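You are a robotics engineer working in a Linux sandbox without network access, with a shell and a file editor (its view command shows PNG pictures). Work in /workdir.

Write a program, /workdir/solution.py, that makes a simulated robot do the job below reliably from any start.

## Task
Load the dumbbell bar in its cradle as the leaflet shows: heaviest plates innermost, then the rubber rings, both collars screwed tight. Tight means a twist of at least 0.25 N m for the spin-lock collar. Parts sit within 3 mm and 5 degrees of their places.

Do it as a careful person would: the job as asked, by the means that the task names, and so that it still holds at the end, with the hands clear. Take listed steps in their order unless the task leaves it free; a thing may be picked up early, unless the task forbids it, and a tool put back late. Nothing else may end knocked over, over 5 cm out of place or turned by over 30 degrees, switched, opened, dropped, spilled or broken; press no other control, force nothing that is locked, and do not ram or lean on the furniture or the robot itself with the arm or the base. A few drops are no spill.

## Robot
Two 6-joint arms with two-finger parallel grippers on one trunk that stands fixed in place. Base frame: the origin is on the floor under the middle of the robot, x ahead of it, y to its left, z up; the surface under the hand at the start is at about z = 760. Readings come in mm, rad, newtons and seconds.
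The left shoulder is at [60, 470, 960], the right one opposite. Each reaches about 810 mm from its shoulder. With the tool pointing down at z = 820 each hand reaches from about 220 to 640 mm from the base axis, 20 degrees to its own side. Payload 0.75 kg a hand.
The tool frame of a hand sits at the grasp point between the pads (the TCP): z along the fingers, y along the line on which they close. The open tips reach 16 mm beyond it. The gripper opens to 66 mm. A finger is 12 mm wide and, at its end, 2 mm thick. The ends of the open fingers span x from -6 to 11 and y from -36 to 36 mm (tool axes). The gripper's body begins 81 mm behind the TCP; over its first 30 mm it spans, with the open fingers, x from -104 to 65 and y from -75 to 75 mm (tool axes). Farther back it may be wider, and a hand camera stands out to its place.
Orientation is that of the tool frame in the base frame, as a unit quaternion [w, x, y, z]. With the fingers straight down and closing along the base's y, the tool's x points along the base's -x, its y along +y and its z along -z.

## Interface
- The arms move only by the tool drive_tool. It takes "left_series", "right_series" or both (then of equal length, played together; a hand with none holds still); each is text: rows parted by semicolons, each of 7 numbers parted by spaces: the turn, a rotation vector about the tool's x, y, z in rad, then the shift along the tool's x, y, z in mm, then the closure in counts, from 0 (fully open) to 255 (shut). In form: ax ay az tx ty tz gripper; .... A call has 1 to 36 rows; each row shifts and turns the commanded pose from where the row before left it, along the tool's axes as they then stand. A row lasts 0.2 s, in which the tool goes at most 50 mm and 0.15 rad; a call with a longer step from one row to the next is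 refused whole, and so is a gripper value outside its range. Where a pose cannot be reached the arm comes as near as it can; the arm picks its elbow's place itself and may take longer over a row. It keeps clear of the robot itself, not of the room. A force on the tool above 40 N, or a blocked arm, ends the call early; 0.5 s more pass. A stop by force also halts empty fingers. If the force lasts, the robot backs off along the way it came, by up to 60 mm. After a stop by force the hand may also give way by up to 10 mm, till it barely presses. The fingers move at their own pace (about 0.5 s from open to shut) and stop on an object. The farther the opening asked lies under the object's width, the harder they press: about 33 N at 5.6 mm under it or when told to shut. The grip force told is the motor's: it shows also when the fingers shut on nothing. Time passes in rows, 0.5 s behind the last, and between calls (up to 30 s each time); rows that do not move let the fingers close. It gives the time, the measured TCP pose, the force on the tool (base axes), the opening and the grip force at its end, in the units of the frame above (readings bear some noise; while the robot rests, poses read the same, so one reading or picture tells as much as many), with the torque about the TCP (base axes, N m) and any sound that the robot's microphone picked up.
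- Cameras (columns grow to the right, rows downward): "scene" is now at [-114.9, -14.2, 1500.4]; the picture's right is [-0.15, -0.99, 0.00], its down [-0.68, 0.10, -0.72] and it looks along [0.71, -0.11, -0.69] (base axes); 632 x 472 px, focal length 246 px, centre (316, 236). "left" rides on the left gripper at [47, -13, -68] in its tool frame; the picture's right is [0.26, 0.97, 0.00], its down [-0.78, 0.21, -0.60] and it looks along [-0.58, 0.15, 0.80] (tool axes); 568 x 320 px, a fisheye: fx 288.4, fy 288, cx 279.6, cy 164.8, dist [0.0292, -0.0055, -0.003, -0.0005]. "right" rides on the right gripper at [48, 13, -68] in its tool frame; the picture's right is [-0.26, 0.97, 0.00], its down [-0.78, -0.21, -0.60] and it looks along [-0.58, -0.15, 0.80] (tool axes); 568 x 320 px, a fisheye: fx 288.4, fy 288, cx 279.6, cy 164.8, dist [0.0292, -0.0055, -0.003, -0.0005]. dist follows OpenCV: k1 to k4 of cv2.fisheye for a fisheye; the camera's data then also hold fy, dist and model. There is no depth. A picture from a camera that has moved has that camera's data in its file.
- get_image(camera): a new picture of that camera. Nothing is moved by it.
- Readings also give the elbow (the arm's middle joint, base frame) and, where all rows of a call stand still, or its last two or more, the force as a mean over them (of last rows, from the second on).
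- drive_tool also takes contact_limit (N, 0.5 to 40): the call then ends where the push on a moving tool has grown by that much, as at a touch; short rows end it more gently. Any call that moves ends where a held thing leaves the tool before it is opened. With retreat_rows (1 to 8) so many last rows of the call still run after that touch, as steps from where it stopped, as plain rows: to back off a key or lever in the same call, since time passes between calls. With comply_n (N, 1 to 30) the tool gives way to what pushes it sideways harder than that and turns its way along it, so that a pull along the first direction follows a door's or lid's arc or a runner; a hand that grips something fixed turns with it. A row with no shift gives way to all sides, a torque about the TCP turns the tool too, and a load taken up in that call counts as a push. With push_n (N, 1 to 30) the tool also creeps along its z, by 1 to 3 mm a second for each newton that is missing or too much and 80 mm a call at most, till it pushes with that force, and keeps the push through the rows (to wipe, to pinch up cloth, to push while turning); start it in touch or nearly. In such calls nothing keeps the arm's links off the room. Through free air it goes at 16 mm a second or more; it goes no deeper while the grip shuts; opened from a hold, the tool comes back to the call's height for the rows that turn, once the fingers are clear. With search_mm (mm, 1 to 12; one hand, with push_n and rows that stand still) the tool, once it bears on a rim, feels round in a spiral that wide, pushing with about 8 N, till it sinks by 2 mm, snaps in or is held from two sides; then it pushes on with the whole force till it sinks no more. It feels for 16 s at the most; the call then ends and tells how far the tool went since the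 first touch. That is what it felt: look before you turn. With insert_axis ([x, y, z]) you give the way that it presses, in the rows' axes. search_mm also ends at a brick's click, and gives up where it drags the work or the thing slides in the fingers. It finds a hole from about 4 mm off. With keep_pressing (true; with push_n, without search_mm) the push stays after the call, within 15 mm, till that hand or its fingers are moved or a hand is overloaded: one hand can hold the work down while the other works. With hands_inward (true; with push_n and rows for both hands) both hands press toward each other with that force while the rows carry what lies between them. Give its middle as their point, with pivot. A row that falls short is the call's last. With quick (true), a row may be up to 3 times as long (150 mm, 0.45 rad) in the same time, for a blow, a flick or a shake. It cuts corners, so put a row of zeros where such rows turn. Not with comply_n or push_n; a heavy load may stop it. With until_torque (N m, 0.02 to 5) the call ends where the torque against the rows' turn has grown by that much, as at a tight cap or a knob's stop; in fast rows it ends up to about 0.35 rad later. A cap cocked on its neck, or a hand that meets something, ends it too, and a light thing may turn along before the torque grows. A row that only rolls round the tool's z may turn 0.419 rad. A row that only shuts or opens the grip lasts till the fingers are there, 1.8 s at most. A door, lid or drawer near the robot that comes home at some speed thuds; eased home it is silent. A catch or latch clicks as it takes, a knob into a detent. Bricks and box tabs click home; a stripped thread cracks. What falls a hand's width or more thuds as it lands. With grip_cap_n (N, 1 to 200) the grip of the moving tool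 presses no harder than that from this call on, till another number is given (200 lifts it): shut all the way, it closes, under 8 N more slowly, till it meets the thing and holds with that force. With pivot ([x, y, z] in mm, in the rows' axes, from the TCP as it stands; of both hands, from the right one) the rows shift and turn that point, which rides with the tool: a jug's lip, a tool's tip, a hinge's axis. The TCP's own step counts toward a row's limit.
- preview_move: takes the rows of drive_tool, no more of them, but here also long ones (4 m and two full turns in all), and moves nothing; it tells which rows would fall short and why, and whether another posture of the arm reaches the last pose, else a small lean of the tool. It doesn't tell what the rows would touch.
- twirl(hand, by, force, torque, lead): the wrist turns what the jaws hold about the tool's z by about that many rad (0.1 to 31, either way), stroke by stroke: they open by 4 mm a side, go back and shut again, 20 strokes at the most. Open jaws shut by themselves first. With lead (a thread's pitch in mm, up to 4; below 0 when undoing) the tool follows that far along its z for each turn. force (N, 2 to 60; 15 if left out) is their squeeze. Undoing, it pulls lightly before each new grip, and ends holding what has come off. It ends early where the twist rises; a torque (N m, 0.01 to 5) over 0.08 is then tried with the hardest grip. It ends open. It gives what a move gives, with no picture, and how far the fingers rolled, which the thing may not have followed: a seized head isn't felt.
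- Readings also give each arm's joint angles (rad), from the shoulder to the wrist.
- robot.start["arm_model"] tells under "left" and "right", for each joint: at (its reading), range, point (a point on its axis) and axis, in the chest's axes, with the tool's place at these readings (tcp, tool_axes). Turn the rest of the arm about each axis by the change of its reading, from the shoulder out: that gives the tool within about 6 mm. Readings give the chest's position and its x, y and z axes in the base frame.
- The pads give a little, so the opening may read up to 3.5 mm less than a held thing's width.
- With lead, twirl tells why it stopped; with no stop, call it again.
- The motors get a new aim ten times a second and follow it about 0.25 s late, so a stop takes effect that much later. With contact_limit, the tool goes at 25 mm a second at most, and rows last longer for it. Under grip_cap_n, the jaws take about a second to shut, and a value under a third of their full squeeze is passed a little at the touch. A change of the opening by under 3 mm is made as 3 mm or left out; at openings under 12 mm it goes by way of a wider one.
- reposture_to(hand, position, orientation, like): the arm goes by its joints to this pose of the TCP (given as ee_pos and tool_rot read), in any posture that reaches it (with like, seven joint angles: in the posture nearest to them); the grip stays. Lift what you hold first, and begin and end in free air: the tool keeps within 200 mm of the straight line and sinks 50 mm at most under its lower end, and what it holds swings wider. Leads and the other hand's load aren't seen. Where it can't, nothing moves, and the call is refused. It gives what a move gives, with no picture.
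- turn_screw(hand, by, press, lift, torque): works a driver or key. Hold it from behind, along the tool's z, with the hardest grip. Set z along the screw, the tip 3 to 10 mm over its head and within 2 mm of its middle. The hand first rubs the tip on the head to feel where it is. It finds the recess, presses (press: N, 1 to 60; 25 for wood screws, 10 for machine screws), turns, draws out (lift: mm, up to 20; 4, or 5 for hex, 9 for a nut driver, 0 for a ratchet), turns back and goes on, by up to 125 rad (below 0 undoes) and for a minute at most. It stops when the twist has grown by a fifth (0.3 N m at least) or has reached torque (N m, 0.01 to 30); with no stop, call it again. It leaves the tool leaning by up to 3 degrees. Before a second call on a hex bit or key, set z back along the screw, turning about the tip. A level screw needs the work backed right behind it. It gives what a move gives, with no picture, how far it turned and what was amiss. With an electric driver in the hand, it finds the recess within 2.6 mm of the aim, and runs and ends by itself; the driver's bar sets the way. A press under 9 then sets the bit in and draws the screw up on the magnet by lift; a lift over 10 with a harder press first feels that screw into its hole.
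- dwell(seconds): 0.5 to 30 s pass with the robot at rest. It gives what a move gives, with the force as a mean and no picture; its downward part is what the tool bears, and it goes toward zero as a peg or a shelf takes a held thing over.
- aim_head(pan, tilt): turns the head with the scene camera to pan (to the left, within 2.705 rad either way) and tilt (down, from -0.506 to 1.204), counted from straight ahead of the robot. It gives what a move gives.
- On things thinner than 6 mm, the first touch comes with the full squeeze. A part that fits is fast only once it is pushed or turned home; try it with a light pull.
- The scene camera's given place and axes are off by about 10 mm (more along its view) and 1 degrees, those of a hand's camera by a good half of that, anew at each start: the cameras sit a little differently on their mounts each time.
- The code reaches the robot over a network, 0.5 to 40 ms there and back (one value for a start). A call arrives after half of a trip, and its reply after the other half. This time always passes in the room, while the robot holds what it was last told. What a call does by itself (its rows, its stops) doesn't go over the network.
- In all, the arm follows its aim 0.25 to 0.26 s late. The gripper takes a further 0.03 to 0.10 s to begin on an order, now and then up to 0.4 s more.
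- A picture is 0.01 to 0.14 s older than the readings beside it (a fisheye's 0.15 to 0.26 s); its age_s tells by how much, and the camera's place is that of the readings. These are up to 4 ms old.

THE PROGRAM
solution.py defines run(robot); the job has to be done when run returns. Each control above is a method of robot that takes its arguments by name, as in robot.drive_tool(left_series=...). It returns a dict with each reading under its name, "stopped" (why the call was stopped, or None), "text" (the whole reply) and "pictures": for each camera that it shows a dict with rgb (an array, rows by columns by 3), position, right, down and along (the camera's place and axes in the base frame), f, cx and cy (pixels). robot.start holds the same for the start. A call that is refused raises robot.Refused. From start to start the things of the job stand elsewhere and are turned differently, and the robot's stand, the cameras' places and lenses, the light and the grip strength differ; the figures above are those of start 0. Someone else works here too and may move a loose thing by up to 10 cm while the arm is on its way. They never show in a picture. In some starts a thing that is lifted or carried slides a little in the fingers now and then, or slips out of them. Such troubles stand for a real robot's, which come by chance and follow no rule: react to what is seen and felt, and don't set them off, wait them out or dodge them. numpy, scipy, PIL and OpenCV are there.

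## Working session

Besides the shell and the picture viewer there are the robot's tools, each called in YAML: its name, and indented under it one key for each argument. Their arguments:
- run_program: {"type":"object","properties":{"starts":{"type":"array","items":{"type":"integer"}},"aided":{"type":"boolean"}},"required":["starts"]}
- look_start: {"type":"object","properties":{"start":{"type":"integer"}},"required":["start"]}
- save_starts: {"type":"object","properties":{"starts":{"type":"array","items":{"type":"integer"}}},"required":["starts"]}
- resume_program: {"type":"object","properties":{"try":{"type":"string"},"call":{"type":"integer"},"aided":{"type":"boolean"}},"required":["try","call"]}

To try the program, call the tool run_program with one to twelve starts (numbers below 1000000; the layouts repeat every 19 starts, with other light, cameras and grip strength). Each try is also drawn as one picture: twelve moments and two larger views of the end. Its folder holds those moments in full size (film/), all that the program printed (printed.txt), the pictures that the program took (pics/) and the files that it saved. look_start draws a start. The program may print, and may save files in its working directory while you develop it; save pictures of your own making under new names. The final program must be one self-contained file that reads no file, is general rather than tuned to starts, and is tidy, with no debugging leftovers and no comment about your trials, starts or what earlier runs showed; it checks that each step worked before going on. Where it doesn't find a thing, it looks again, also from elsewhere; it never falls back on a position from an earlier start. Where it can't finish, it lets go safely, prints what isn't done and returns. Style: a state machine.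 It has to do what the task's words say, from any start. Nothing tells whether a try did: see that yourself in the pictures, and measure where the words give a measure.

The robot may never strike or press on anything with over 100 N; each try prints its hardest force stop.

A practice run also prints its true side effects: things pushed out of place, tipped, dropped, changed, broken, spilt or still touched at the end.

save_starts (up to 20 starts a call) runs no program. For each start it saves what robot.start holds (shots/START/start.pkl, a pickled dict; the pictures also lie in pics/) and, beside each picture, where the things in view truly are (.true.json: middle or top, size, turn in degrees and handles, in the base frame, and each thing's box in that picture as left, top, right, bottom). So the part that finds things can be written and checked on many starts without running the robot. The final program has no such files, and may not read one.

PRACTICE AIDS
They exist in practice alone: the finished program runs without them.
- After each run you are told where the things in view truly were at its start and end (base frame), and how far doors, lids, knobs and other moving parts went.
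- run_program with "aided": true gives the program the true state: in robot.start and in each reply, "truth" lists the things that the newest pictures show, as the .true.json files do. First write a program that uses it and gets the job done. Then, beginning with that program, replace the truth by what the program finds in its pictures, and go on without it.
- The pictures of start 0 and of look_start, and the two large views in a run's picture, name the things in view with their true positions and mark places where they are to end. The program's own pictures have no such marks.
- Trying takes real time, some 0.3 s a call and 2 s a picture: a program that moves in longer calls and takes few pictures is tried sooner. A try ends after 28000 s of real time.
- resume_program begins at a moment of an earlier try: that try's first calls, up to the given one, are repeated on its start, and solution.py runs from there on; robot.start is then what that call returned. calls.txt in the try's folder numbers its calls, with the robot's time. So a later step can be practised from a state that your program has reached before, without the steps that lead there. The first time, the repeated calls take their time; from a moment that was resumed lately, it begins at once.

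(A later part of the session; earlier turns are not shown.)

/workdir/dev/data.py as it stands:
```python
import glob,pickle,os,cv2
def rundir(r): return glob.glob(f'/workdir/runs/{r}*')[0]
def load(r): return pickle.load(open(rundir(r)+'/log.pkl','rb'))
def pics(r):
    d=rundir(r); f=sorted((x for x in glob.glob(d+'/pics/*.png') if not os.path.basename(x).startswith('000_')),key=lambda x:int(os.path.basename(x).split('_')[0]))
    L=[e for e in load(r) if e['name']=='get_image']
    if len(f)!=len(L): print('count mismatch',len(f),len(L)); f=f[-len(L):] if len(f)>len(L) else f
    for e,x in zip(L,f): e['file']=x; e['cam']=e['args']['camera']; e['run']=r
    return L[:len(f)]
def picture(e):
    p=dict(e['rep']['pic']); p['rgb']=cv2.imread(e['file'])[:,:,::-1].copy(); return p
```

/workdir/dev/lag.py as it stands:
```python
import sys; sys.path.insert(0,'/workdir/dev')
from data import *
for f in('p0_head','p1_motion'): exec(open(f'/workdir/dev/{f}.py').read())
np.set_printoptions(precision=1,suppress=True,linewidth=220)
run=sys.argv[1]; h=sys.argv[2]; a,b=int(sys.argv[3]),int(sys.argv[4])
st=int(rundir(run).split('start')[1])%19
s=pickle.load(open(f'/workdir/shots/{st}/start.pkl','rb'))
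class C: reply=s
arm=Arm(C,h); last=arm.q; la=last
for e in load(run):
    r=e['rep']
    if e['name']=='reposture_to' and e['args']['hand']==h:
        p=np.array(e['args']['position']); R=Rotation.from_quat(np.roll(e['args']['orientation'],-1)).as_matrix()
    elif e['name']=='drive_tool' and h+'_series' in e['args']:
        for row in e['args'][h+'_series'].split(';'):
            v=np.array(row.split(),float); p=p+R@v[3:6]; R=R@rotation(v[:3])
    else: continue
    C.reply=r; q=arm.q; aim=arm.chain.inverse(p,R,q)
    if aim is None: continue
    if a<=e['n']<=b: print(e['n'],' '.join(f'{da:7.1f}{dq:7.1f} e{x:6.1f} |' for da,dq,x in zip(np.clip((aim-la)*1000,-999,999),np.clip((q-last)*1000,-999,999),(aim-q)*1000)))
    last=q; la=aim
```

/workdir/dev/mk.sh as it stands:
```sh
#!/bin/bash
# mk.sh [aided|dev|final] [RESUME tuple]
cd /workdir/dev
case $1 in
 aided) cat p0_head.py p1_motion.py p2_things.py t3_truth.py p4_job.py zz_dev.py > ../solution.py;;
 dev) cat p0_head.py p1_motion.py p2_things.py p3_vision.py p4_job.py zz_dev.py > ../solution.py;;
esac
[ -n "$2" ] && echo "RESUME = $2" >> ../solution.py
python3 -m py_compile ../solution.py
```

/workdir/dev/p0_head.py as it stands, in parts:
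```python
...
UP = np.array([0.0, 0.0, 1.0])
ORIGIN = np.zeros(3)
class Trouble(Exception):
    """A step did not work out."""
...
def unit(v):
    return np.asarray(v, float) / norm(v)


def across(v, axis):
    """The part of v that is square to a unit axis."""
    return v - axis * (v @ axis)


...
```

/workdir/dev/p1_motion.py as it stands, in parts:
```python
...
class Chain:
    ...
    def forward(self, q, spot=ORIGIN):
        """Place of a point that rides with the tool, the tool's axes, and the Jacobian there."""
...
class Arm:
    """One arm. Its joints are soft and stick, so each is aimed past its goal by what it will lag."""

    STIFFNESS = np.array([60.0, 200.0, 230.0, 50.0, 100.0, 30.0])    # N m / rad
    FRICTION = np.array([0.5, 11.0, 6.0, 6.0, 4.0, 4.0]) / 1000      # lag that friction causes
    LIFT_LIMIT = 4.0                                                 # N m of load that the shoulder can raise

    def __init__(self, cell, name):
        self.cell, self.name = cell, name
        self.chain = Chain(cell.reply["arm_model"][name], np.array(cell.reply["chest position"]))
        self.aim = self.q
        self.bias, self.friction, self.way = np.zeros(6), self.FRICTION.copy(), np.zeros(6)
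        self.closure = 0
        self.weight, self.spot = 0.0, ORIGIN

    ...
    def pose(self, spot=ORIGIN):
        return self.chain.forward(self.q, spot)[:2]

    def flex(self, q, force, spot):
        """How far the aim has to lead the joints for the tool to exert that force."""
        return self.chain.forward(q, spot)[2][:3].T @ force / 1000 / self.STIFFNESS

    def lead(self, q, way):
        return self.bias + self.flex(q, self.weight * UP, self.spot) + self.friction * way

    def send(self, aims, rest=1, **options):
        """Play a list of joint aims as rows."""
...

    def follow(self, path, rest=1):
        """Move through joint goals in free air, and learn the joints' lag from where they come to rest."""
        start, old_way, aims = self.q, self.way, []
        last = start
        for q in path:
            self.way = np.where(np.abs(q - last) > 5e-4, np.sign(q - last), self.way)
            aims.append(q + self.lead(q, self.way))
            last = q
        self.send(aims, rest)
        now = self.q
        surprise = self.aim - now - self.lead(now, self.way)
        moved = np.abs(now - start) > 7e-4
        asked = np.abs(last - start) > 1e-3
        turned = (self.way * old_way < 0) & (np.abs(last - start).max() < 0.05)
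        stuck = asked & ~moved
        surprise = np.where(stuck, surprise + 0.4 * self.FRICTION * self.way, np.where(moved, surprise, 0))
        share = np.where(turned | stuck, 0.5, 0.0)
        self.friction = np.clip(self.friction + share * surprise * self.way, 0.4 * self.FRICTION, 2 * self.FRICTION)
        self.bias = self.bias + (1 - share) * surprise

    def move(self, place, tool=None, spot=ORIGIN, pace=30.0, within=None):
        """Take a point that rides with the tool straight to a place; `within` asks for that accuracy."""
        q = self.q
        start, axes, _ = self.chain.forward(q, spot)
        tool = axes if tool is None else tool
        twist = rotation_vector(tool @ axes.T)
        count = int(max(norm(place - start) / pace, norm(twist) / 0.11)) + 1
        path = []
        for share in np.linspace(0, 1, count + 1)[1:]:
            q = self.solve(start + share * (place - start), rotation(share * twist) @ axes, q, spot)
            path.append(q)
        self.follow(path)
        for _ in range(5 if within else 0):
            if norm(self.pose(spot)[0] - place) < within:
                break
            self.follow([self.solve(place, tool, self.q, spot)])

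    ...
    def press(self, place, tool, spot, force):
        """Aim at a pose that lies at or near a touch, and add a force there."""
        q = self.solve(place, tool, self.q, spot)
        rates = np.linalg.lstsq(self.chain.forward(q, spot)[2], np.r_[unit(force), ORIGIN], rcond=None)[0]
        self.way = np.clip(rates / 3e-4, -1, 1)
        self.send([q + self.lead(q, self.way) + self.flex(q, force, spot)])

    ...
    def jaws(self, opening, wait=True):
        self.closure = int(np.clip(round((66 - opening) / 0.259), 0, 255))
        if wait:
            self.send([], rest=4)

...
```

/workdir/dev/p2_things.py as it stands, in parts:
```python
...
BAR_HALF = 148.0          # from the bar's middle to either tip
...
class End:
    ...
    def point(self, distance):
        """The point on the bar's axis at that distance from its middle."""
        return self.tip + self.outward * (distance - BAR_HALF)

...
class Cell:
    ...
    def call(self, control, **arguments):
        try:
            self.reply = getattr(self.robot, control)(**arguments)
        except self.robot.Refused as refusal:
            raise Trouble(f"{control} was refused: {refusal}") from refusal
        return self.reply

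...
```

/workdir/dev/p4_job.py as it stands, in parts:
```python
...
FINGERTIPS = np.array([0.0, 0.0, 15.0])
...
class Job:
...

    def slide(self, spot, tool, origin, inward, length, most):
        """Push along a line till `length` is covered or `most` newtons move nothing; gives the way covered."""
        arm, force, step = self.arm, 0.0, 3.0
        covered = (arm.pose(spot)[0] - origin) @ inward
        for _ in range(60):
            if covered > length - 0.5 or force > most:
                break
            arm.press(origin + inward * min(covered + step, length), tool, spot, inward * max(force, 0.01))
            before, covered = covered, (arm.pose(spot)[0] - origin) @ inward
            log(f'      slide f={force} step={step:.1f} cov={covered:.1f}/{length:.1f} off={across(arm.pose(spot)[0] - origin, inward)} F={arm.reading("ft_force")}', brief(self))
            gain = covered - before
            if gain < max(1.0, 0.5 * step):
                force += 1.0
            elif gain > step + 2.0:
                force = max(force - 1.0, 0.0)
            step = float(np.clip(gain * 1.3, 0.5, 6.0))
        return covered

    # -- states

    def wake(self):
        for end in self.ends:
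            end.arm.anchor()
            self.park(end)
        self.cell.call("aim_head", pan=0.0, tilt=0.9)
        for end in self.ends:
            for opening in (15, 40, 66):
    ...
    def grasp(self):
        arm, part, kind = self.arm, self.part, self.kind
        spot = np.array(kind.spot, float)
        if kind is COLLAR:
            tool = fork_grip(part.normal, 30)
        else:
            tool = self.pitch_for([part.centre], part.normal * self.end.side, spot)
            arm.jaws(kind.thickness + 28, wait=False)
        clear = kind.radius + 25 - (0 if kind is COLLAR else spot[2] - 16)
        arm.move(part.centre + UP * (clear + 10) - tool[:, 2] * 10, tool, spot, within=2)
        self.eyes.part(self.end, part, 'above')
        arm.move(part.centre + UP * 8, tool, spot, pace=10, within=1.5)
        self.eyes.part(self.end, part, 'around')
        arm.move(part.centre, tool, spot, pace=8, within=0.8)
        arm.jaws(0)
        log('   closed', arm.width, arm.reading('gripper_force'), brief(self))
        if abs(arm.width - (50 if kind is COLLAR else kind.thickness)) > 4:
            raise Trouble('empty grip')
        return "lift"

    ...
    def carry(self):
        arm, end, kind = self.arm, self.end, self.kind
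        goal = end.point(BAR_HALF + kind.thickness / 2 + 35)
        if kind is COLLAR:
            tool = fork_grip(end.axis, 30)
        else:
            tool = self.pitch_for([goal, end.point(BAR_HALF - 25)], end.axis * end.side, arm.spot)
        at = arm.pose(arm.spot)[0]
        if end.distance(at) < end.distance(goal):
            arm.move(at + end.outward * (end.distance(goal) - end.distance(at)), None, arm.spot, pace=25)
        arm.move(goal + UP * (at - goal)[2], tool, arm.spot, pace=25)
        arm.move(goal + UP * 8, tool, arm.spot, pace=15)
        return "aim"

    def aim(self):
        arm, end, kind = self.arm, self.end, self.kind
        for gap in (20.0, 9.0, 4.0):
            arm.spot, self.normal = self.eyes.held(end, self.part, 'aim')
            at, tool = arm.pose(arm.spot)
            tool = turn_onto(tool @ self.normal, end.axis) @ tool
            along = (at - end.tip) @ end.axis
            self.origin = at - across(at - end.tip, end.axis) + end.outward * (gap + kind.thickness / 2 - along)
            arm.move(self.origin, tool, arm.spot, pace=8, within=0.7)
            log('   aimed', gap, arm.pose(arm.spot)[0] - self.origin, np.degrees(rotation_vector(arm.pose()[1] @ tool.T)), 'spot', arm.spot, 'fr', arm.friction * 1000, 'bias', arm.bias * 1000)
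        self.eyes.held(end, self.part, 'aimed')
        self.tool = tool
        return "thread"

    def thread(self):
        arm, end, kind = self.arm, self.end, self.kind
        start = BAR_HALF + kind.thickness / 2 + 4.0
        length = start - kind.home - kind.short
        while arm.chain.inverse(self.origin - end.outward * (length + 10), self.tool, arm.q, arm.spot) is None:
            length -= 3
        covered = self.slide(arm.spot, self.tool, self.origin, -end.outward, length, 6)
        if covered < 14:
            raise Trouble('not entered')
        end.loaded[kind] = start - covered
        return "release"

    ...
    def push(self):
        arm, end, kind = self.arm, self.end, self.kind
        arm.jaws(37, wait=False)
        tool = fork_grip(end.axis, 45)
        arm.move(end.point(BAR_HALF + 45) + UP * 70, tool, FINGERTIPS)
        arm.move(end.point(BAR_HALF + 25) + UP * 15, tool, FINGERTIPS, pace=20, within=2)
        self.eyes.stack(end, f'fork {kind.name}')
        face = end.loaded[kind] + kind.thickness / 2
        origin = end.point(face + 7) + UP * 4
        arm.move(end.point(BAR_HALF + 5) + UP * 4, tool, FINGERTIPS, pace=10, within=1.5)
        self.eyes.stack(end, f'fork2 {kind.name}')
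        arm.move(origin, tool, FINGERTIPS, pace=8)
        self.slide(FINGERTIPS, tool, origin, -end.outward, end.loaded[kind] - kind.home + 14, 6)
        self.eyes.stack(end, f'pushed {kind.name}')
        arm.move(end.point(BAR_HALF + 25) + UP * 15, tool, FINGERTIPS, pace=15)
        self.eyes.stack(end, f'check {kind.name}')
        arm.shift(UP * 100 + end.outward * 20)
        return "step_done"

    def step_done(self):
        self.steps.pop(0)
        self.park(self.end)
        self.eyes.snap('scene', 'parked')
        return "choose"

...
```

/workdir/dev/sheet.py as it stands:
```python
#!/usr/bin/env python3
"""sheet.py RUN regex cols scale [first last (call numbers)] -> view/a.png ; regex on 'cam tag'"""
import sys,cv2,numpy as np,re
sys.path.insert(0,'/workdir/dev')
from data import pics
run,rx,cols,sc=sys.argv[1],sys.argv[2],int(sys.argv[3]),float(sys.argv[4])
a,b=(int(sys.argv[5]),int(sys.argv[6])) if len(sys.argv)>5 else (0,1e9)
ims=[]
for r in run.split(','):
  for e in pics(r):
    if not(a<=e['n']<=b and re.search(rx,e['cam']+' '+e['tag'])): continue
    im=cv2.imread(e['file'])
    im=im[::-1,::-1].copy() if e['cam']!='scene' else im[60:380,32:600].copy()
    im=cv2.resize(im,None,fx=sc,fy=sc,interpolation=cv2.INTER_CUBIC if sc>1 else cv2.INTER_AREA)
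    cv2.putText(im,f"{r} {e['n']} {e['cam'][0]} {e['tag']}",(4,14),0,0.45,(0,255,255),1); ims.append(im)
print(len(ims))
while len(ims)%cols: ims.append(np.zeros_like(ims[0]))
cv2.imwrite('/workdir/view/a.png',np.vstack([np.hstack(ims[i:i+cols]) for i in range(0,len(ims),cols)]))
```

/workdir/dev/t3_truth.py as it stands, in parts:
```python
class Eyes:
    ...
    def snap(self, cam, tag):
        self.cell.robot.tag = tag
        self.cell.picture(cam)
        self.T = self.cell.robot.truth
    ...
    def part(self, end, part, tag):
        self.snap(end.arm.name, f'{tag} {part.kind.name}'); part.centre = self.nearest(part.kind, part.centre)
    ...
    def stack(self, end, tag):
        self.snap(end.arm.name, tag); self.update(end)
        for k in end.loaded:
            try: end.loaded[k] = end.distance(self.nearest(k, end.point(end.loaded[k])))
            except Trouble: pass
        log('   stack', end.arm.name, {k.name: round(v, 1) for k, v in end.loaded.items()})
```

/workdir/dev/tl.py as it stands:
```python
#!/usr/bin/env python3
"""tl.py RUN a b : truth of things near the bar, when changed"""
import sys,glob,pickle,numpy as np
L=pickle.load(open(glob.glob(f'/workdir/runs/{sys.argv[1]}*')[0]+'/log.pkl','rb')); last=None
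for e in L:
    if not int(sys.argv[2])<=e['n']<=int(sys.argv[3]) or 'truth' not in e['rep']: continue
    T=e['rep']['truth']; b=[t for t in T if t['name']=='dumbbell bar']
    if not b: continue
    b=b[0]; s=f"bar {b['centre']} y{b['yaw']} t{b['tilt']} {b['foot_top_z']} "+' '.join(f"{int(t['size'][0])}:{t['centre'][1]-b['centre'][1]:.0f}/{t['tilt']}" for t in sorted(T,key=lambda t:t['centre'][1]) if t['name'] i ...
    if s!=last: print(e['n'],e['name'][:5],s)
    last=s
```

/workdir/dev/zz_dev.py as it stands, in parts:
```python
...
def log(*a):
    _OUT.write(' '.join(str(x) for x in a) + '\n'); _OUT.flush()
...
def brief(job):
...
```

```bash
cd /workdir; cat runs/013*/out.txt
```

```text
size 8 n 1 rest 1 mean [  2.5  -4.3 -16.8   1.3   3.    0.3] sd [1.  0.7 1.9 2.9 3.  3.1]
[[  1.1   4.4   3.    2.9   2.4   1.3   1.8   3.    2.4]
 [ -4.9  -3.8  -3.2  -5.3  -3.4  -4.9  -5.   -3.8  -4.3]
 [-18.4 -17.2 -19.2 -13.  -17.8 -16.8 -14.3 -17.8 -16.8]
 [  7.   -0.5  -1.5  -2.8   4.3   3.4  -0.8   1.1   1. ]
 [  5.4   3.9   6.4  -1.3   6.1   0.6  -1.3   5.7   1.2]
 [ -6.    2.    4.    3.    2.   -2.    1.    2.   -3. ]]
size 8 n 4 rest 1 mean [  2.4  -4.5 -17.7   3.2   4.3  -0.9] sd [1.1 1.4 2.  1.7 2.6 3.3]
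[[  3.9   2.5   2.4   3.2   2.2   2.1   2.1   3.   -0.2]
 [ -2.5  -4.9  -3.8  -4.3  -7.1  -4.3  -5.4  -2.5  -6.2]
 [-20.7 -17.1 -18.9 -16.9 -14.8 -20.3 -16.2 -18.7 -15.4]
 [  1.4   4.    0.4   4.2   2.2   6.6   4.3   3.    2.6]
 [  7.2   1.2   2.8   3.1   1.4   9.    3.2   6.7   3.9]
 [  1.    2.    4.   -4.   -5.   -6.   -1.    2.   -1. ]]
size 8 n 10 rest 1 mean [  6.2  -7.3 -15.3  -1.    1.2   1.4] sd [2.7 1.3 2.9 3.5 3.4 4.1]
[[  1.6   3.1   4.6   5.3   7.8   6.3   7.3   9.6  10.1]
 [ -8.8  -7.8  -8.8  -6.1  -7.7  -6.7  -8.5  -4.6  -6.7]
 [-11.8 -12.9 -10.6 -14.5 -15.7 -17.7 -16.2 -19.6 -18.7]
 [  7.    1.2   0.4  -4.1  -1.5  -2.   -0.9  -3.6  -5.8]
 [ -2.7  -0.7  -4.6   2.1   2.3   4.1  -0.3   5.9   5. ]
 [ -6.   -1.    2.    5.    7.   -4.    1.    5.    4. ]]
size 2 n 1 rest 1 mean [  8.8  -7.2 -17.5  -3.    2.    2.4] sd [0.8 1.4 2.1 2.3 2.  2.2]
[[  8.1   9.4   7.4   8.    9.6   9.2   9.    9.4   9.4]
 [ -7.6  -6.1  -9.5  -8.9  -7.2  -8.3  -5.8  -5.8  -5.6]
 [-15.6 -16.2 -14.8 -16.1 -16.9 -17.3 -19.5 -20.2 -21.3]
 [ -4.6  -2.9  -0.6   1.4  -3.6  -1.7  -6.8  -5.1  -2.9]
 [  3.7   3.5  -1.2   0.1   0.9   1.5   1.1   2.8   5.6]
 [  6.    3.   -2.   -0.    2.    4.    2.    4.    3. ]]
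size 2 n 4 rest 1 mean [  7.5  -5.5 -15.5  -4.    0.5   5.3] sd [1.4 1.7 3.6 2.5 4.7 1.6]
[[  7.    8.5   8.1   8.2   7.9   9.7   7.9   5.2   5.2]
 [ -4.2  -2.9  -3.5  -7.3  -7.7  -7.3  -5.   -5.8  -5.9]
 [-20.  -20.8 -20.  -15.1 -10.9 -11.  -12.9 -14.  -14.9]
 [ -5.6  -3.7  -1.7  -1.9  -8.6  -6.7  -4.9  -2.4  -0.8]
 [  5.9   6.6   7.3   0.7  -3.2  -2.8  -0.6  -5.7  -3.7]
 [  4.    4.    5.    5.    7.    9.    6.    4.    4. ]]
size 20 n 6 rest 1 mean [  5.4  -3.1 -20.    0.4   2.5   1.1] sd [1.7 2.  2.7 3.1 2.6 2.4]
[[  5.5   6.3   5.6   3.8   3.4   5.6   8.5   7.1   2.7]
 [ -0.9  -1.   -3.   -5.2  -3.6  -3.1  -2.5  -1.3  -7.3]
 [-24.1 -23.8 -19.6 -19.1 -18.2 -20.8 -19.1 -20.5 -14.6]
 [  1.3  -1.9  -2.5   4.2   4.4   0.4  -4.5  -1.7   4.1]
 [  7.1   5.4   3.1  -0.4   0.3   4.    2.3   2.3  -1.4]
 [  1.   -0.    5.   -0.   -4.    4.    1.    2.    1. ]]
size 8 n 1 rest 0 mean [  5.7  -2.1 -20.7   0.8   3.8   0.7] sd [1.6 1.3 2.4 3.1 3.2 2.7]
[[  6.2   6.4   5.5   4.9   7.5   2.    5.5   6.1   7.5]
 [ -1.8  -4.7  -2.4  -0.4  -0.8  -2.1  -0.9  -3.2  -3. ]
 [-22.1 -18.8 -22.5 -23.7 -21.4 -20.5 -23.1 -17.2 -17. ]
 [  5.   -0.7   2.3   1.2  -2.6   5.5   2.1  -1.4  -4. ]
 [  5.5   3.2   6.6   9.3   3.2   0.2   6.5  -0.6   0.3]
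 [ -4.    1.    2.    3.   -0.   -4.    2.    2.    4. ]]
size 8 n 1 rest 5 mean [  4.9  -3.  -17.6  -0.1   0.5  -0. ] sd [1.7 0.8 2.3 3.5 1.4 5. ]
[[  5.5   7.2   1.8   6.    3.9   5.2   2.5   5.2   6.7]
 [ -2.5  -3.6  -1.3  -4.2  -2.6  -3.4  -3.4  -3.5  -2.5]
 [-17.9 -16.7 -22.3 -14.  -19.4 -16.4 -18.9 -16.  -16.4]
 [  1.4  -5.1   3.2  -3.9   2.2  -1.6   6.3   0.2  -3.6]
 [  2.4  -0.3   2.5  -2.    1.2  -0.6   1.4   0.1   0.4]
 [ -0.    8.   -7.    1.   -3.    5.   -8.   -0.    4. ]]
```

```bash
cd /workdir
python - <<'E'
s=open('dev/p1_motion.py').read()
a=s.index('    def follow(self'); b=s.index('    def move(self')
s=s[:a]+'''    def follow(self, path):
        """Move through joint goals in free air, and learn the joints' lag from where they come to rest."""
        start = last = self.q
        aims = []
        for q in path:
            self.way = np.where(np.abs(q - last) > 7e-4, np.sign(q - last), self.way)
            aims.append(q + self.lead(q, self.way))
            last = q
        self.send(aims)
        now = self.q
        surprise = self.aim - now - self.lead(now, self.way)
        for joint in np.flatnonzero((np.abs(now - start) > 1e-3) | (np.abs(last - start) > 1e-3)):
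            spread, blend = self.spread[joint], np.array([1.0, self.way[joint]])
            spread += np.diag([2e-3 + 0.01 * min(np.abs(last - start).max(), 0.6), 6e-4]) ** 2
            gain = spread @ blend / (blend @ spread @ blend + 2.5e-3 ** 2)
            spread -= np.outer(gain, blend @ spread)
            self.bias[joint] += gain[0] * surprise[joint]
            self.friction[joint] = max(self.friction[joint] + gain[1] * surprise[joint], 1e-3)

'''+s[b:]
s=s.replace("FRICTION = np.array([0.5, 11.0, 6.0, 6.0, 4.0, 4.0]) / 1000      #","FRICTION = np.array([2.0, 13.0, 8.0, 3.0, 3.0, 2.0]) / 1000      #")
s=s.replace("        self.closure = 0\n","        self.spread = np.array([np.diag([0.01, 0.3 * lag]) ** 2 for lag in self.FRICTION])\n        self.closure = 0\n")
s=s.replace("""        rates = np.linalg.lstsq(self.chain.forward(q, spot)[2], np.r_[unit(force), ORIGIN], rcond=None)[0]
        self.way = np.clip(rates / 3e-4, -1, 1)
        self.send([q + self.lead(q, self.way) + self.flex(q, force, spot)])""","""        onward = np.linalg.lstsq(self.chain.forward(q, spot)[2], np.r_[unit(force), ORIGIN], rcond=None)[0]
        self.way = np.clip((q - self.q + 2 * onward) / 1.5e-3, -1, 1)
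        self.send([q + self.lead(q, self.way) + self.flex(q, force, spot)], rest=0)""")
s=s.replace("for _ in range(5 if within else 0):","for _ in range(4 if within else 0):")
open('dev/p1_motion.py','w').write(s)

s=open('dev/p4_job.py').read()
a=s.index('    def slide(self'); b=s.index('    # -- states')
s=s[:a]+'''    def slide(self, spot, tool, origin, length, force, most, stop=np.inf):
        """Push inward along the bar till `length` is covered or `most` newtons move nothing; gives the way covered.

        The steps shorten towards `stop`, where something hard is expected.
        """
        arm, inward, step = self.arm, -self.end.outward, 3.0
        covered = (arm.pose(spot)[0] - origin) @ inward
        for _ in range(50):
            if covered > length - 1.0 or force > most:
                break
            step = min(step, length - covered, max(stop - covered - 2.0, 1.0))
            arm.press(origin + inward * (covered + step), tool, spot, inward * max(force, 0.01))
            before, covered = covered, (arm.pose(spot)[0] - origin) @ inward
            log(f'      slide f={force} step={step:.1f} cov={covered:.1f}/{length:.1f} off={across(arm.pose(spot)[0] - origin, inward)}', brief(self))
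            gain = covered - before
            if gain < max(1.0, 0.5 * step):
                force += max(1.0, 0.35 * force)
            elif gain > step + 2.0:
                force = max(force - 1.0, 0.0)
            step = float(np.clip(gain * 1.5, 0.5, 7.0))
        return covered

    def feel_in(self, tool, origin, touch):
        """Rub the held part round on the bar's tip till it sinks on; gives the line on which it did, or None."""
        arm, inward = self.arm, -self.end.outward
        ahead = np.cross(inward, UP)
        covered = (arm.pose(arm.spot)[0] - origin) @ inward
        arm.press(origin + inward * (touch + 1.0), tool, arm.spot, inward * 0.01)
        for i in range(22):
            radius, angle = 1.05 * np.sqrt(max(i - 1, 0)), 2.4 * i
            line = origin + radius * (ahead * np.cos(angle) + UP * np.sin(angle))
            covered = (arm.pose(arm.spot)[0] - origin) @ inward
            arm.press(line + inward * (covered + 1.5), tool, arm.spot, inward * (1.5 if i < 2 else 3.0))
            at = arm.pose(arm.spot)[0] - origin
            log(f'      feel {i} cov={at @ inward:.1f} want={line - origin} off={across(at, inward)}', brief(self))
            if at @ inward > touch + 5.5:
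                return origin + across(at, inward)
        return None

'''+s[b:]
s=s.replace("arm.move(self.origin, tool, arm.spot, pace=8, within=0.7)","arm.move(self.origin, tool, arm.spot, pace=8, within=1.0 if gap < 5 else None)")
s=s.replace("for gap in (20.0, 9.0, 4.0):","for gap in (14.0, 4.0):")
s=s.replace("kind.thickness / 2 + 35)","kind.thickness / 2 + 28)").replace("arm.move(goal + UP * 8, tool, arm.spot, pace=15)","arm.move(goal + UP * 3, tool, arm.spot, pace=18)")
s=s.replace("""        covered = self.slide(arm.spot, self.tool, self.origin, -end.outward, length, 6)
        if covered < 14:
            raise Trouble('not entered')
""","""        line = self.feel_in(self.tool, self.origin, 4.0)
        if line is None:
            raise Trouble('not entered')
        covered = self.slide(arm.spot, self.tool, line, length, 1.0, 6.0, stop=length + 2)
""")
s=s.replace("arm.jaws(37, wait=False)","arm.jaws(min(50, 1.6 * kind.radius), wait=False)")
s=s.replace("""        arm.move(end.point(BAR_HALF + 5) + UP * 4, tool, FINGERTIPS, pace=10, within=1.5)
        self.eyes.stack(end, f'fork2 {kind.name}')
        arm.move(origin, tool, FINGERTIPS, pace=8)
        self.slide(FINGERTIPS, tool, origin, -end.outward, end.loaded[kind] - kind.home + 14, 6)
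""","""        arm.move(origin, tool, FINGERTIPS, pace=10, within=2)
        way = end.loaded[kind] - kind.home + 5
        weight = sum(k.mass * 9.81 for k, d in end.loaded.items() if d > k.home + 1.5)
        self.slide(FINGERTIPS, tool, origin, way + 6, 1.5, 4 + 0.4 * weight, stop=way)
""")
s=s.replace("""        arm.move(part.centre + UP * (clear + 10) - tool[:, 2] * 10, tool, spot, within=2)
""","""        arm.move(part.centre + UP * (clear - 12) - tool[:, 2] * 12, tool, spot)
""").replace("arm.move(part.centre + UP * 8, tool, spot, pace=10, within=1.5)","arm.move(part.centre + UP * 8, tool, spot, pace=12)").replace("pace=8, within=0.8)\n        arm.jaws(0)","pace=8, within=1.2)\n        arm.jaws(0)")
s=s.replace("arm.move(end.point(BAR_HALF + 25) + UP * 15, tool, FINGERTIPS, pace=20, within=2)","arm.move(end.point(BAR_HALF + 25) + UP * 15, tool, FINGERTIPS, pace=20)")
s=s.replace("        self.eyes.snap('scene', 'parked')\n","        if self.end.side < 0: self.eyes.snap('scene', 'parked')\n")
open('dev/p4_job.py','w').write(s)
E
dev/mk.sh aided
```

```text
(no output)
```

run_program:
  starts: [0,11,13,2]
  aided: true

```text
start 0: the program ran to its end; ended at 243 s after 240 calls; force stops 1, the hardest at 40 N; side effects: none; picture: runs/014_start0/film.png
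truly, at the start (base frame, mm): change plate middle [348.0, 327.0, 815.0], turned 88.0 degrees; change plate middle [348.0, 235.0, 833.0], turned 87.0 degrees; rubber ring middle [349.0, 189.0, 794.0], turned 88.0 degrees; change plate middle [349.0, 143.0, 803.0], turned 88.0 degrees; change plate middle [349.0, 97.0, 825.0], turned 87.0 degrees; change plate middle [355.0, -65.0, 825.0], turned 172.0 degrees; rubber ring middle [355.0, -111.0, 794.0], turned 172.0 degrees; change plate middle [355.0, -157.0, 803.0], turned 172.0 degrees; change plate middle [355.0, -203.0, 833.0], turned 170.0 degrees; change plate middle [355.0, -295.0, 815.0], turned 172.0 degrees; spin-lock collar middle [348.0, 281.0, 796.0], turned -89.0 degrees; spin-lock collar middle [355.0, -249.0, 796.0], turned -91.0 degrees; plate holder middle [358.0, -180.0, 797.0], turned -90.0 degrees; dumbbell bar middle [525.0, 20.0, 850.0], turned -90.0 degrees; plate holder middle [352.0, 212.0, 797.0], turned -90.0 degrees; loading cradle middle [525.0, 20.0, 812.0], turned -90.0 degrees
truly, at the end (base frame, mm): change plate middle [348.0, 327.0, 816.0], turned 3.0 degrees; change plate middle [527.0, 106.0, 849.0], turned -28.0 degrees; rubber ring middle [349.0, 189.0, 794.0], turned -31.0 degrees; change plate middle [349.0, 143.0, 804.0], turned 143.0 degrees; change plate middle [527.0, 118.0, 849.0], turned -34.0 degrees; change plate middle [529.0, -84.0, 849.0], turned -1.0 degrees; rubber ring middle [355.0, -111.0, 794.0], turned 61.0 degrees; change plate middle [355.0, -157.0, 804.0], turned 144.0 degrees; change plate middle [529.0, -68.0, 849.0], turned 1.0 degrees; change plate middle [355.0, -295.0, 816.0], turned 175.0 degrees; spin-lock collar middle [348.0, 281.0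, 796.0], turned -90.0 degrees; spin-lock collar middle [355.0, -249.0, 796.0], turned -91.0 degrees; dumbbell bar middle [528.0, 16.0, 850.0], turned -89.0 degrees; loading cradle middle [527.0, 17.0, 812.0], turned -90.0 degrees; plate holder middle [358.0, -180.0, 797.0], turned -90.0 degrees; dumbbell leaflet middle [788.0, -64.0, 893.0], turned -89.0 degrees
truly, parts that move: table box left latch turns from 0 (shut) to 150 (open) degrees: 148 at the start, 148 to 148 on the way, 148 at the end
EXC <run_path>.Trouble: the right arm was stopped: stopped in row 1 (right hand): the force on the tool passed its limit at 40 N (the readings are from after the stop); the commanded pose is now the measured one

start 11: the program ran to its end; ended at 186 s after 191 calls; force stops 0; side effects: none; picture: runs/014_start11/film.png
truly, at the start (base frame, mm): change plate middle [305.0, 485.0, 815.0], turned 88.0 degrees; change plate middle [305.0, 393.0, 833.0], turned 87.0 degrees; rubber ring middle [305.0, 347.0, 794.0], turned 88.0 degrees; change plate middle [305.0, 301.0, 803.0], turned 88.0 degrees; change plate middle [305.0, 255.0, 825.0], turned 88.0 degrees; change plate middle [305.0, 85.0, 825.0], turned 172.0 degrees; rubber ring middle [305.0, 39.0, 794.0], turned 172.0 degrees; change plate middle [305.0, -7.0, 803.0], turned 172.0 degrees; change plate middle [305.0, -53.0, 833.0], turned 170.0 degrees; change plate middle [305.0, -145.0, 815.0], turned 172.0 degrees; spin-lock collar middle [305.0, 439.0, 796.0], turned -89.0 degrees; spin-lock collar middle [305.0, -99.0, 796.0], turned -91.0 degrees; teal t-shirt middle [348.0, -535.0, 790.0], its own corners (two of the hem, then the upper outer ends) [[271.0, -515.0,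 762.0], [337.0, -564.0, 765.0], [336.0, -621.0, 761.0], [293.0, -446.0, 761.0]], the middle of its top edge [447.0, -560.0, 769.0], 18% lying open; table box right latch middle [593.0, -573.0, 879.0], turned to 148.0 degrees (shut 0.0, open 150.0); storage box middle [590.0, -400.0, 840.0], turned -89.0 degrees; table box left latch middle [587.0, -227.0, 879.0], turned to 148.0 degrees (shut 0.0, open 150.0)
truly, at the end (base frame, mm): change plate middle [305.0, 487.0, 816.0], turned 179.0 degrees; change plate middle [474.0, 250.0, 849.0], turned 180.0 degrees; rubber ring middle [305.0, 349.0, 794.0], turned 0.0 degrees; change plate middle [305.0, 303.0, 804.0], turned 0.0 degrees; change plate middle [475.0, 260.0, 849.0], turned 180.0 degrees; change plate middle [305.0, 83.0, 826.0], turned -1.0 degrees; rubber ring middle [305.0, 36.0, 794.0], turned -179.0 degrees; change plate middle [305.0, -9.0, 804.0], turned 180.0 degrees; change plate middle [474.0, 90.0, 849.0], turned 5.0 degrees; change plate middle [305.0, -147.0, 816.0], turned 180.0 degrees; spin-lock collar middle [305.0, 441.0, 796.0], turned -90.0 degrees; spin-lock collar middle [304.0, -101.0, 796.0], turned -90.0 degrees; plate holder middle [308.0, 372.0, 797.0], turned -90.0 degrees; teal t-shirt middle [348.0, -535.0, 790.0], its own corners (two of the hem, then the upper outer ends) [[271.0, -515.0, 762.0], [337.0, -564.0, 765.0], [336.0, -621.0, 761.0], [293.0, -446.0, 761.0]], the middle of its top edge [447.0, -560.0, 769.0], 18% lying open; dumbbell bar middle [474.0, 170.0, 850.0], turned -90.0 degrees; storage box middle [590.0, -400.0, 840.0], turned -89.0 degrees
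truly, parts that move: table box right latch turns from 0 (shut) to 150 (open) degrees: 148 at the start, 148 to 148 on the way, 148 at the end; table box left latch turns from 0 (shut) to 150 (open) degrees: 148 at the start, 148 to 148 on the way, 148 at the end
EXC <run_path>.Trouble: the right arm cannot reach [235.  85. 953.]

start 13: the program ran to its end; ended at 24 s after 23 calls; force stops 1, the hardest at 44 N; side effects: none; picture: runs/014_start13/film.png
truly, at the start (base frame, mm): change plate middle [295.0, 227.0, 815.0], turned 87.0 degrees; change plate middle [294.0, 135.0, 833.0], turned 87.0 degrees; rubber ring middle [294.0, 89.0, 794.0], turned 87.0 degrees; change plate middle [293.0, 43.0, 803.0], turned 87.0 degrees; change plate middle [293.0, -3.0, 825.0], turned 87.0 degrees; change plate middle [305.0, -165.0, 825.0], turned 172.0 degrees; rubber ring middle [305.0, -211.0, 794.0], turned 172.0 degrees; change plate middle [305.0, -257.0, 803.0], turned 172.0 degrees; change plate middle [305.0, -303.0, 833.0], turned 170.0 degrees; change plate middle [305.0, -395.0, 815.0], turned 172.0 degrees; spin-lock collar middle [295.0, 181.0, 796.0], turned -90.0 degrees; spin-lock collar middle [305.0, -349.0, 796.0], turned -91.0 degrees; plate holder middle [297.0, 112.0, 797.0], turned -91.0 degrees; dumbbell bar middle [475.0, -80.0, 850.0], turned -90.0 degrees; loading cradle middle [475.0, -80.0, 812.0], turned -90.0 degrees; plate holder middle [308.0, -280.0, 797.0], turned -90.0 degrees
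truly, at the end (base frame, mm): change plate middle [295.0, 227.0, 816.0], turned 71.0 degrees; change plate middle [294.0, 132.0, 833.0], turned -98.0 degrees; rubber ring middle [294.0, 89.0, 794.0], turned 115.0 degrees; change plate middle [293.0, 43.0, 804.0], turned 138.0 degrees; change plate middle [293.0, -3.0, 826.0], turned 28.0 degrees; change plate middle [305.0, -165.0, 825.0], turned 172.0 degrees; rubber ring middle [305.0, -211.0, 794.0], turned 172.0 degrees; change plate middle [305.0, -257.0, 803.0], turned 172.0 degrees; change plate middle [305.0, -303.0, 833.0], turned 170.0 degrees; change plate middle [305.0, -395.0, 815.0], turned 172.0 degrees; spin-lock collar middle [295.0, 181.0, 796.0], turned -94.0 degrees; spin-lock collar middle [305.0, -349.0, 796.0], turned -91.0 degrees; plate holder middle [297.0, 112.0, 797.0], turned -91.0 degrees; dumbbell bar middle [475.0, -80.0, 850.0], turned -90.0 degrees; loading cradle middle [475.0, -80.0, 812.0], turned -90.0 degrees; plate holder middle [308.0, -280.0, 797.0], turned -90.0 degrees
truly, parts that move: table box left latch turns from 0 (shut) to 150 (open) degrees: 148 at the start, 148 to 148 on the way, 148 at the end
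EXC <run_path>.Trouble: the left arm was stopped: stopped in row 6 (left hand): the force on the tool passed its limit at 44 N (the readings are from after the stop); the commanded pose is now the measured one

start 2: the program ran to its end; ended at 1055 s after 920 calls; force stops 0; side effects: none; picture: runs/014_start2/film.png
truly, at the start (base frame, mm): change plate middle [340.0, 330.0, 815.0], turned 89.0 degrees; change plate middle [346.0, 238.0, 833.0], turned 89.0 degrees; rubber ring middle [348.0, 192.0, 794.0], turned 89.0 degrees; change plate middle [351.0, 146.0, 803.0], turned 89.0 degrees; change plate middle [354.0, 101.0, 825.0], turned 89.0 degrees; change plate middle [355.0, -65.0, 825.0], turned 172.0 degrees; rubber ring middle [355.0, -111.0, 794.0], turned 172.0 degrees; change plate middle [355.0, -157.0, 803.0], turned 172.0 degrees; change plate middle [355.0, -203.0, 833.0], turned 170.0 degrees; change plate middle [355.0, -295.0, 815.0], turned 172.0 degrees; spin-lock collar middle [343.0, 284.0, 796.0], turned -85.0 degrees; spin-lock collar middle [355.0, -249.0, 796.0], turned -91.0 degrees; plate holder middle [358.0, -180.0, 797.0], turned -90.0 degrees; plate holder middle [350.0, 215.0, 797.0], turned -87.0 degrees; dumbbell bar middle [525.0, 20.0, 850.0], turned -90.0 degrees; loading cradle middle [525.0, 20.0, 812.0], turned -90.0 degrees
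truly, at the end (base frame, mm): change plate middle [524.0, 120.0, 849.0], turned -179.0 degrees; change plate middle [524.0, 100.0, 849.0], turned -179.0 degrees; rubber ring middle [523.0, 137.0, 849.0], turned -179.0 degrees; change plate middle [524.0, 130.0, 849.0], turned -179.0 degrees; change plate middle [524.0, 110.0, 849.0], turned -179.0 degrees; change plate middle [526.0, -70.0, 849.0], turned 1.0 degrees; rubber ring middle [526.0, -98.0, 849.0], turned -179.0 degrees; change plate middle [527.0, -90.0, 849.0], turned 1.0 degrees; change plate middle [526.0, -60.0, 849.0], turned -179.0 degrees; change plate middle [526.0, -80.0, 849.0], turned 1.0 degrees; spin-lock collar middle [523.0, 155.0, 850.0], turned 1.0 degrees; spin-lock collar middle [527.0, -116.0, 850.0], turned 1.0 degrees; dumbbell bar middle [525.0, 20.0, 850.0], turned -89.0 degrees; loading cradle middle [525.0, 20.0, 812.0], turned -90.0 degrees; plate holder middle [360.0, -180.0, 797.0], turned -90.0 degrees; plate holder middle [350.0, 218.0, 797.0], turned -86.0 degrees
truly, parts that move: table box left latch turns from 0 (shut) to 150 (open) degrees: 148 at the start, 148 to 148 on the way, 148 at the end
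```

```bash
cd /workdir; for r in runs/01[4-7]*; do echo $r; tail -4 $r/out.txt | cut -c1-200; done
```

```text
runs/014_start0
    raise Trouble(f"the {self.name} arm was stopped: {reply['stopped'] or 'out of reach'}")
<run_path>.Trouble: the right arm was stopped: stopped in row 1 (right hand): the force on the tool passed its limit at 40 N (the readings are from after the stop); the commanded pose is now the measu

== end call 240 real=342
runs/014_start11
    raise Trouble(f"the {self.name} arm cannot reach {np.round(place)}")
<run_path>.Trouble: the right arm cannot reach [235.  85. 953.]

== end call 191 real=259
runs/014_start13
    raise Trouble(f"the {self.name} arm was stopped: {reply['stopped'] or 'out of reach'}")
<run_path>.Trouble: the left arm was stopped: stopped in row 6 (left hand): the force on the tool passed its limit at 44 N (the readings are from after the stop); the commanded pose is now the measure

== end call 23 real=26
runs/014_start2
   stack right {'1 kg plate': np.float64(80.0), '0.75 kg plate': np.float64(90.0), '0.5 kg plate': np.float64(100.0), '0.25 kg plate': np.float64(110.0), 'rubber ring': np.float64(118.0), 'collar': np
== call 920 t=1055 real=1489 take_collar right collar
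== call 920 t=1055 real=1489 tighten right collar
== end call 920 real=1489
```

```bash
cd /workdir; ls dev runs; wc -l dev/*.py; cat dev/mk.sh
```

```text
dev:
data.py
lag.py
lg.py
mk.sh
old
out.txt
p0_head.py
p1_motion.py
p2_things.py
p4_job.py
sheet.py
t3_truth.py
tl.py
x1.py
zz_dev.py

runs:
002_start1
003_start0
004_start0
005_start0
006_start0
007_start0
008_start0
009_start0
010_start11
011_start0
012_start0
013_start0
014_start0
014_start11
014_start13
014_start2
   11 dev/data.py
   21 dev/lag.py
   11 dev/lg.py
   63 dev/p0_head.py
  183 dev/p1_motion.py
   73 dev/p2_things.py
  278 dev/p4_job.py
   18 dev/sheet.py
   52 dev/t3_truth.py
   11 dev/tl.py
   16 dev/x1.py
   70 dev/zz_dev.py
  807 total
#!/bin/bash
# mk.sh [aided|dev|final] [RESUME tuple]
cd /workdir/dev
case $1 in
 aided) cat p0_head.py p1_motion.py p2_things.py t3_truth.py p4_job.py zz_dev.py > ../solution.py;;
 dev) cat p0_head.py p1_motion.py p2_things.py p3_vision.py p4_job.py zz_dev.py > ../solution.py;;
esac
[ -n "$2" ] && echo "RESUME = $2" >> ../solution.py
python3 -m py_compile ../solution.py
```

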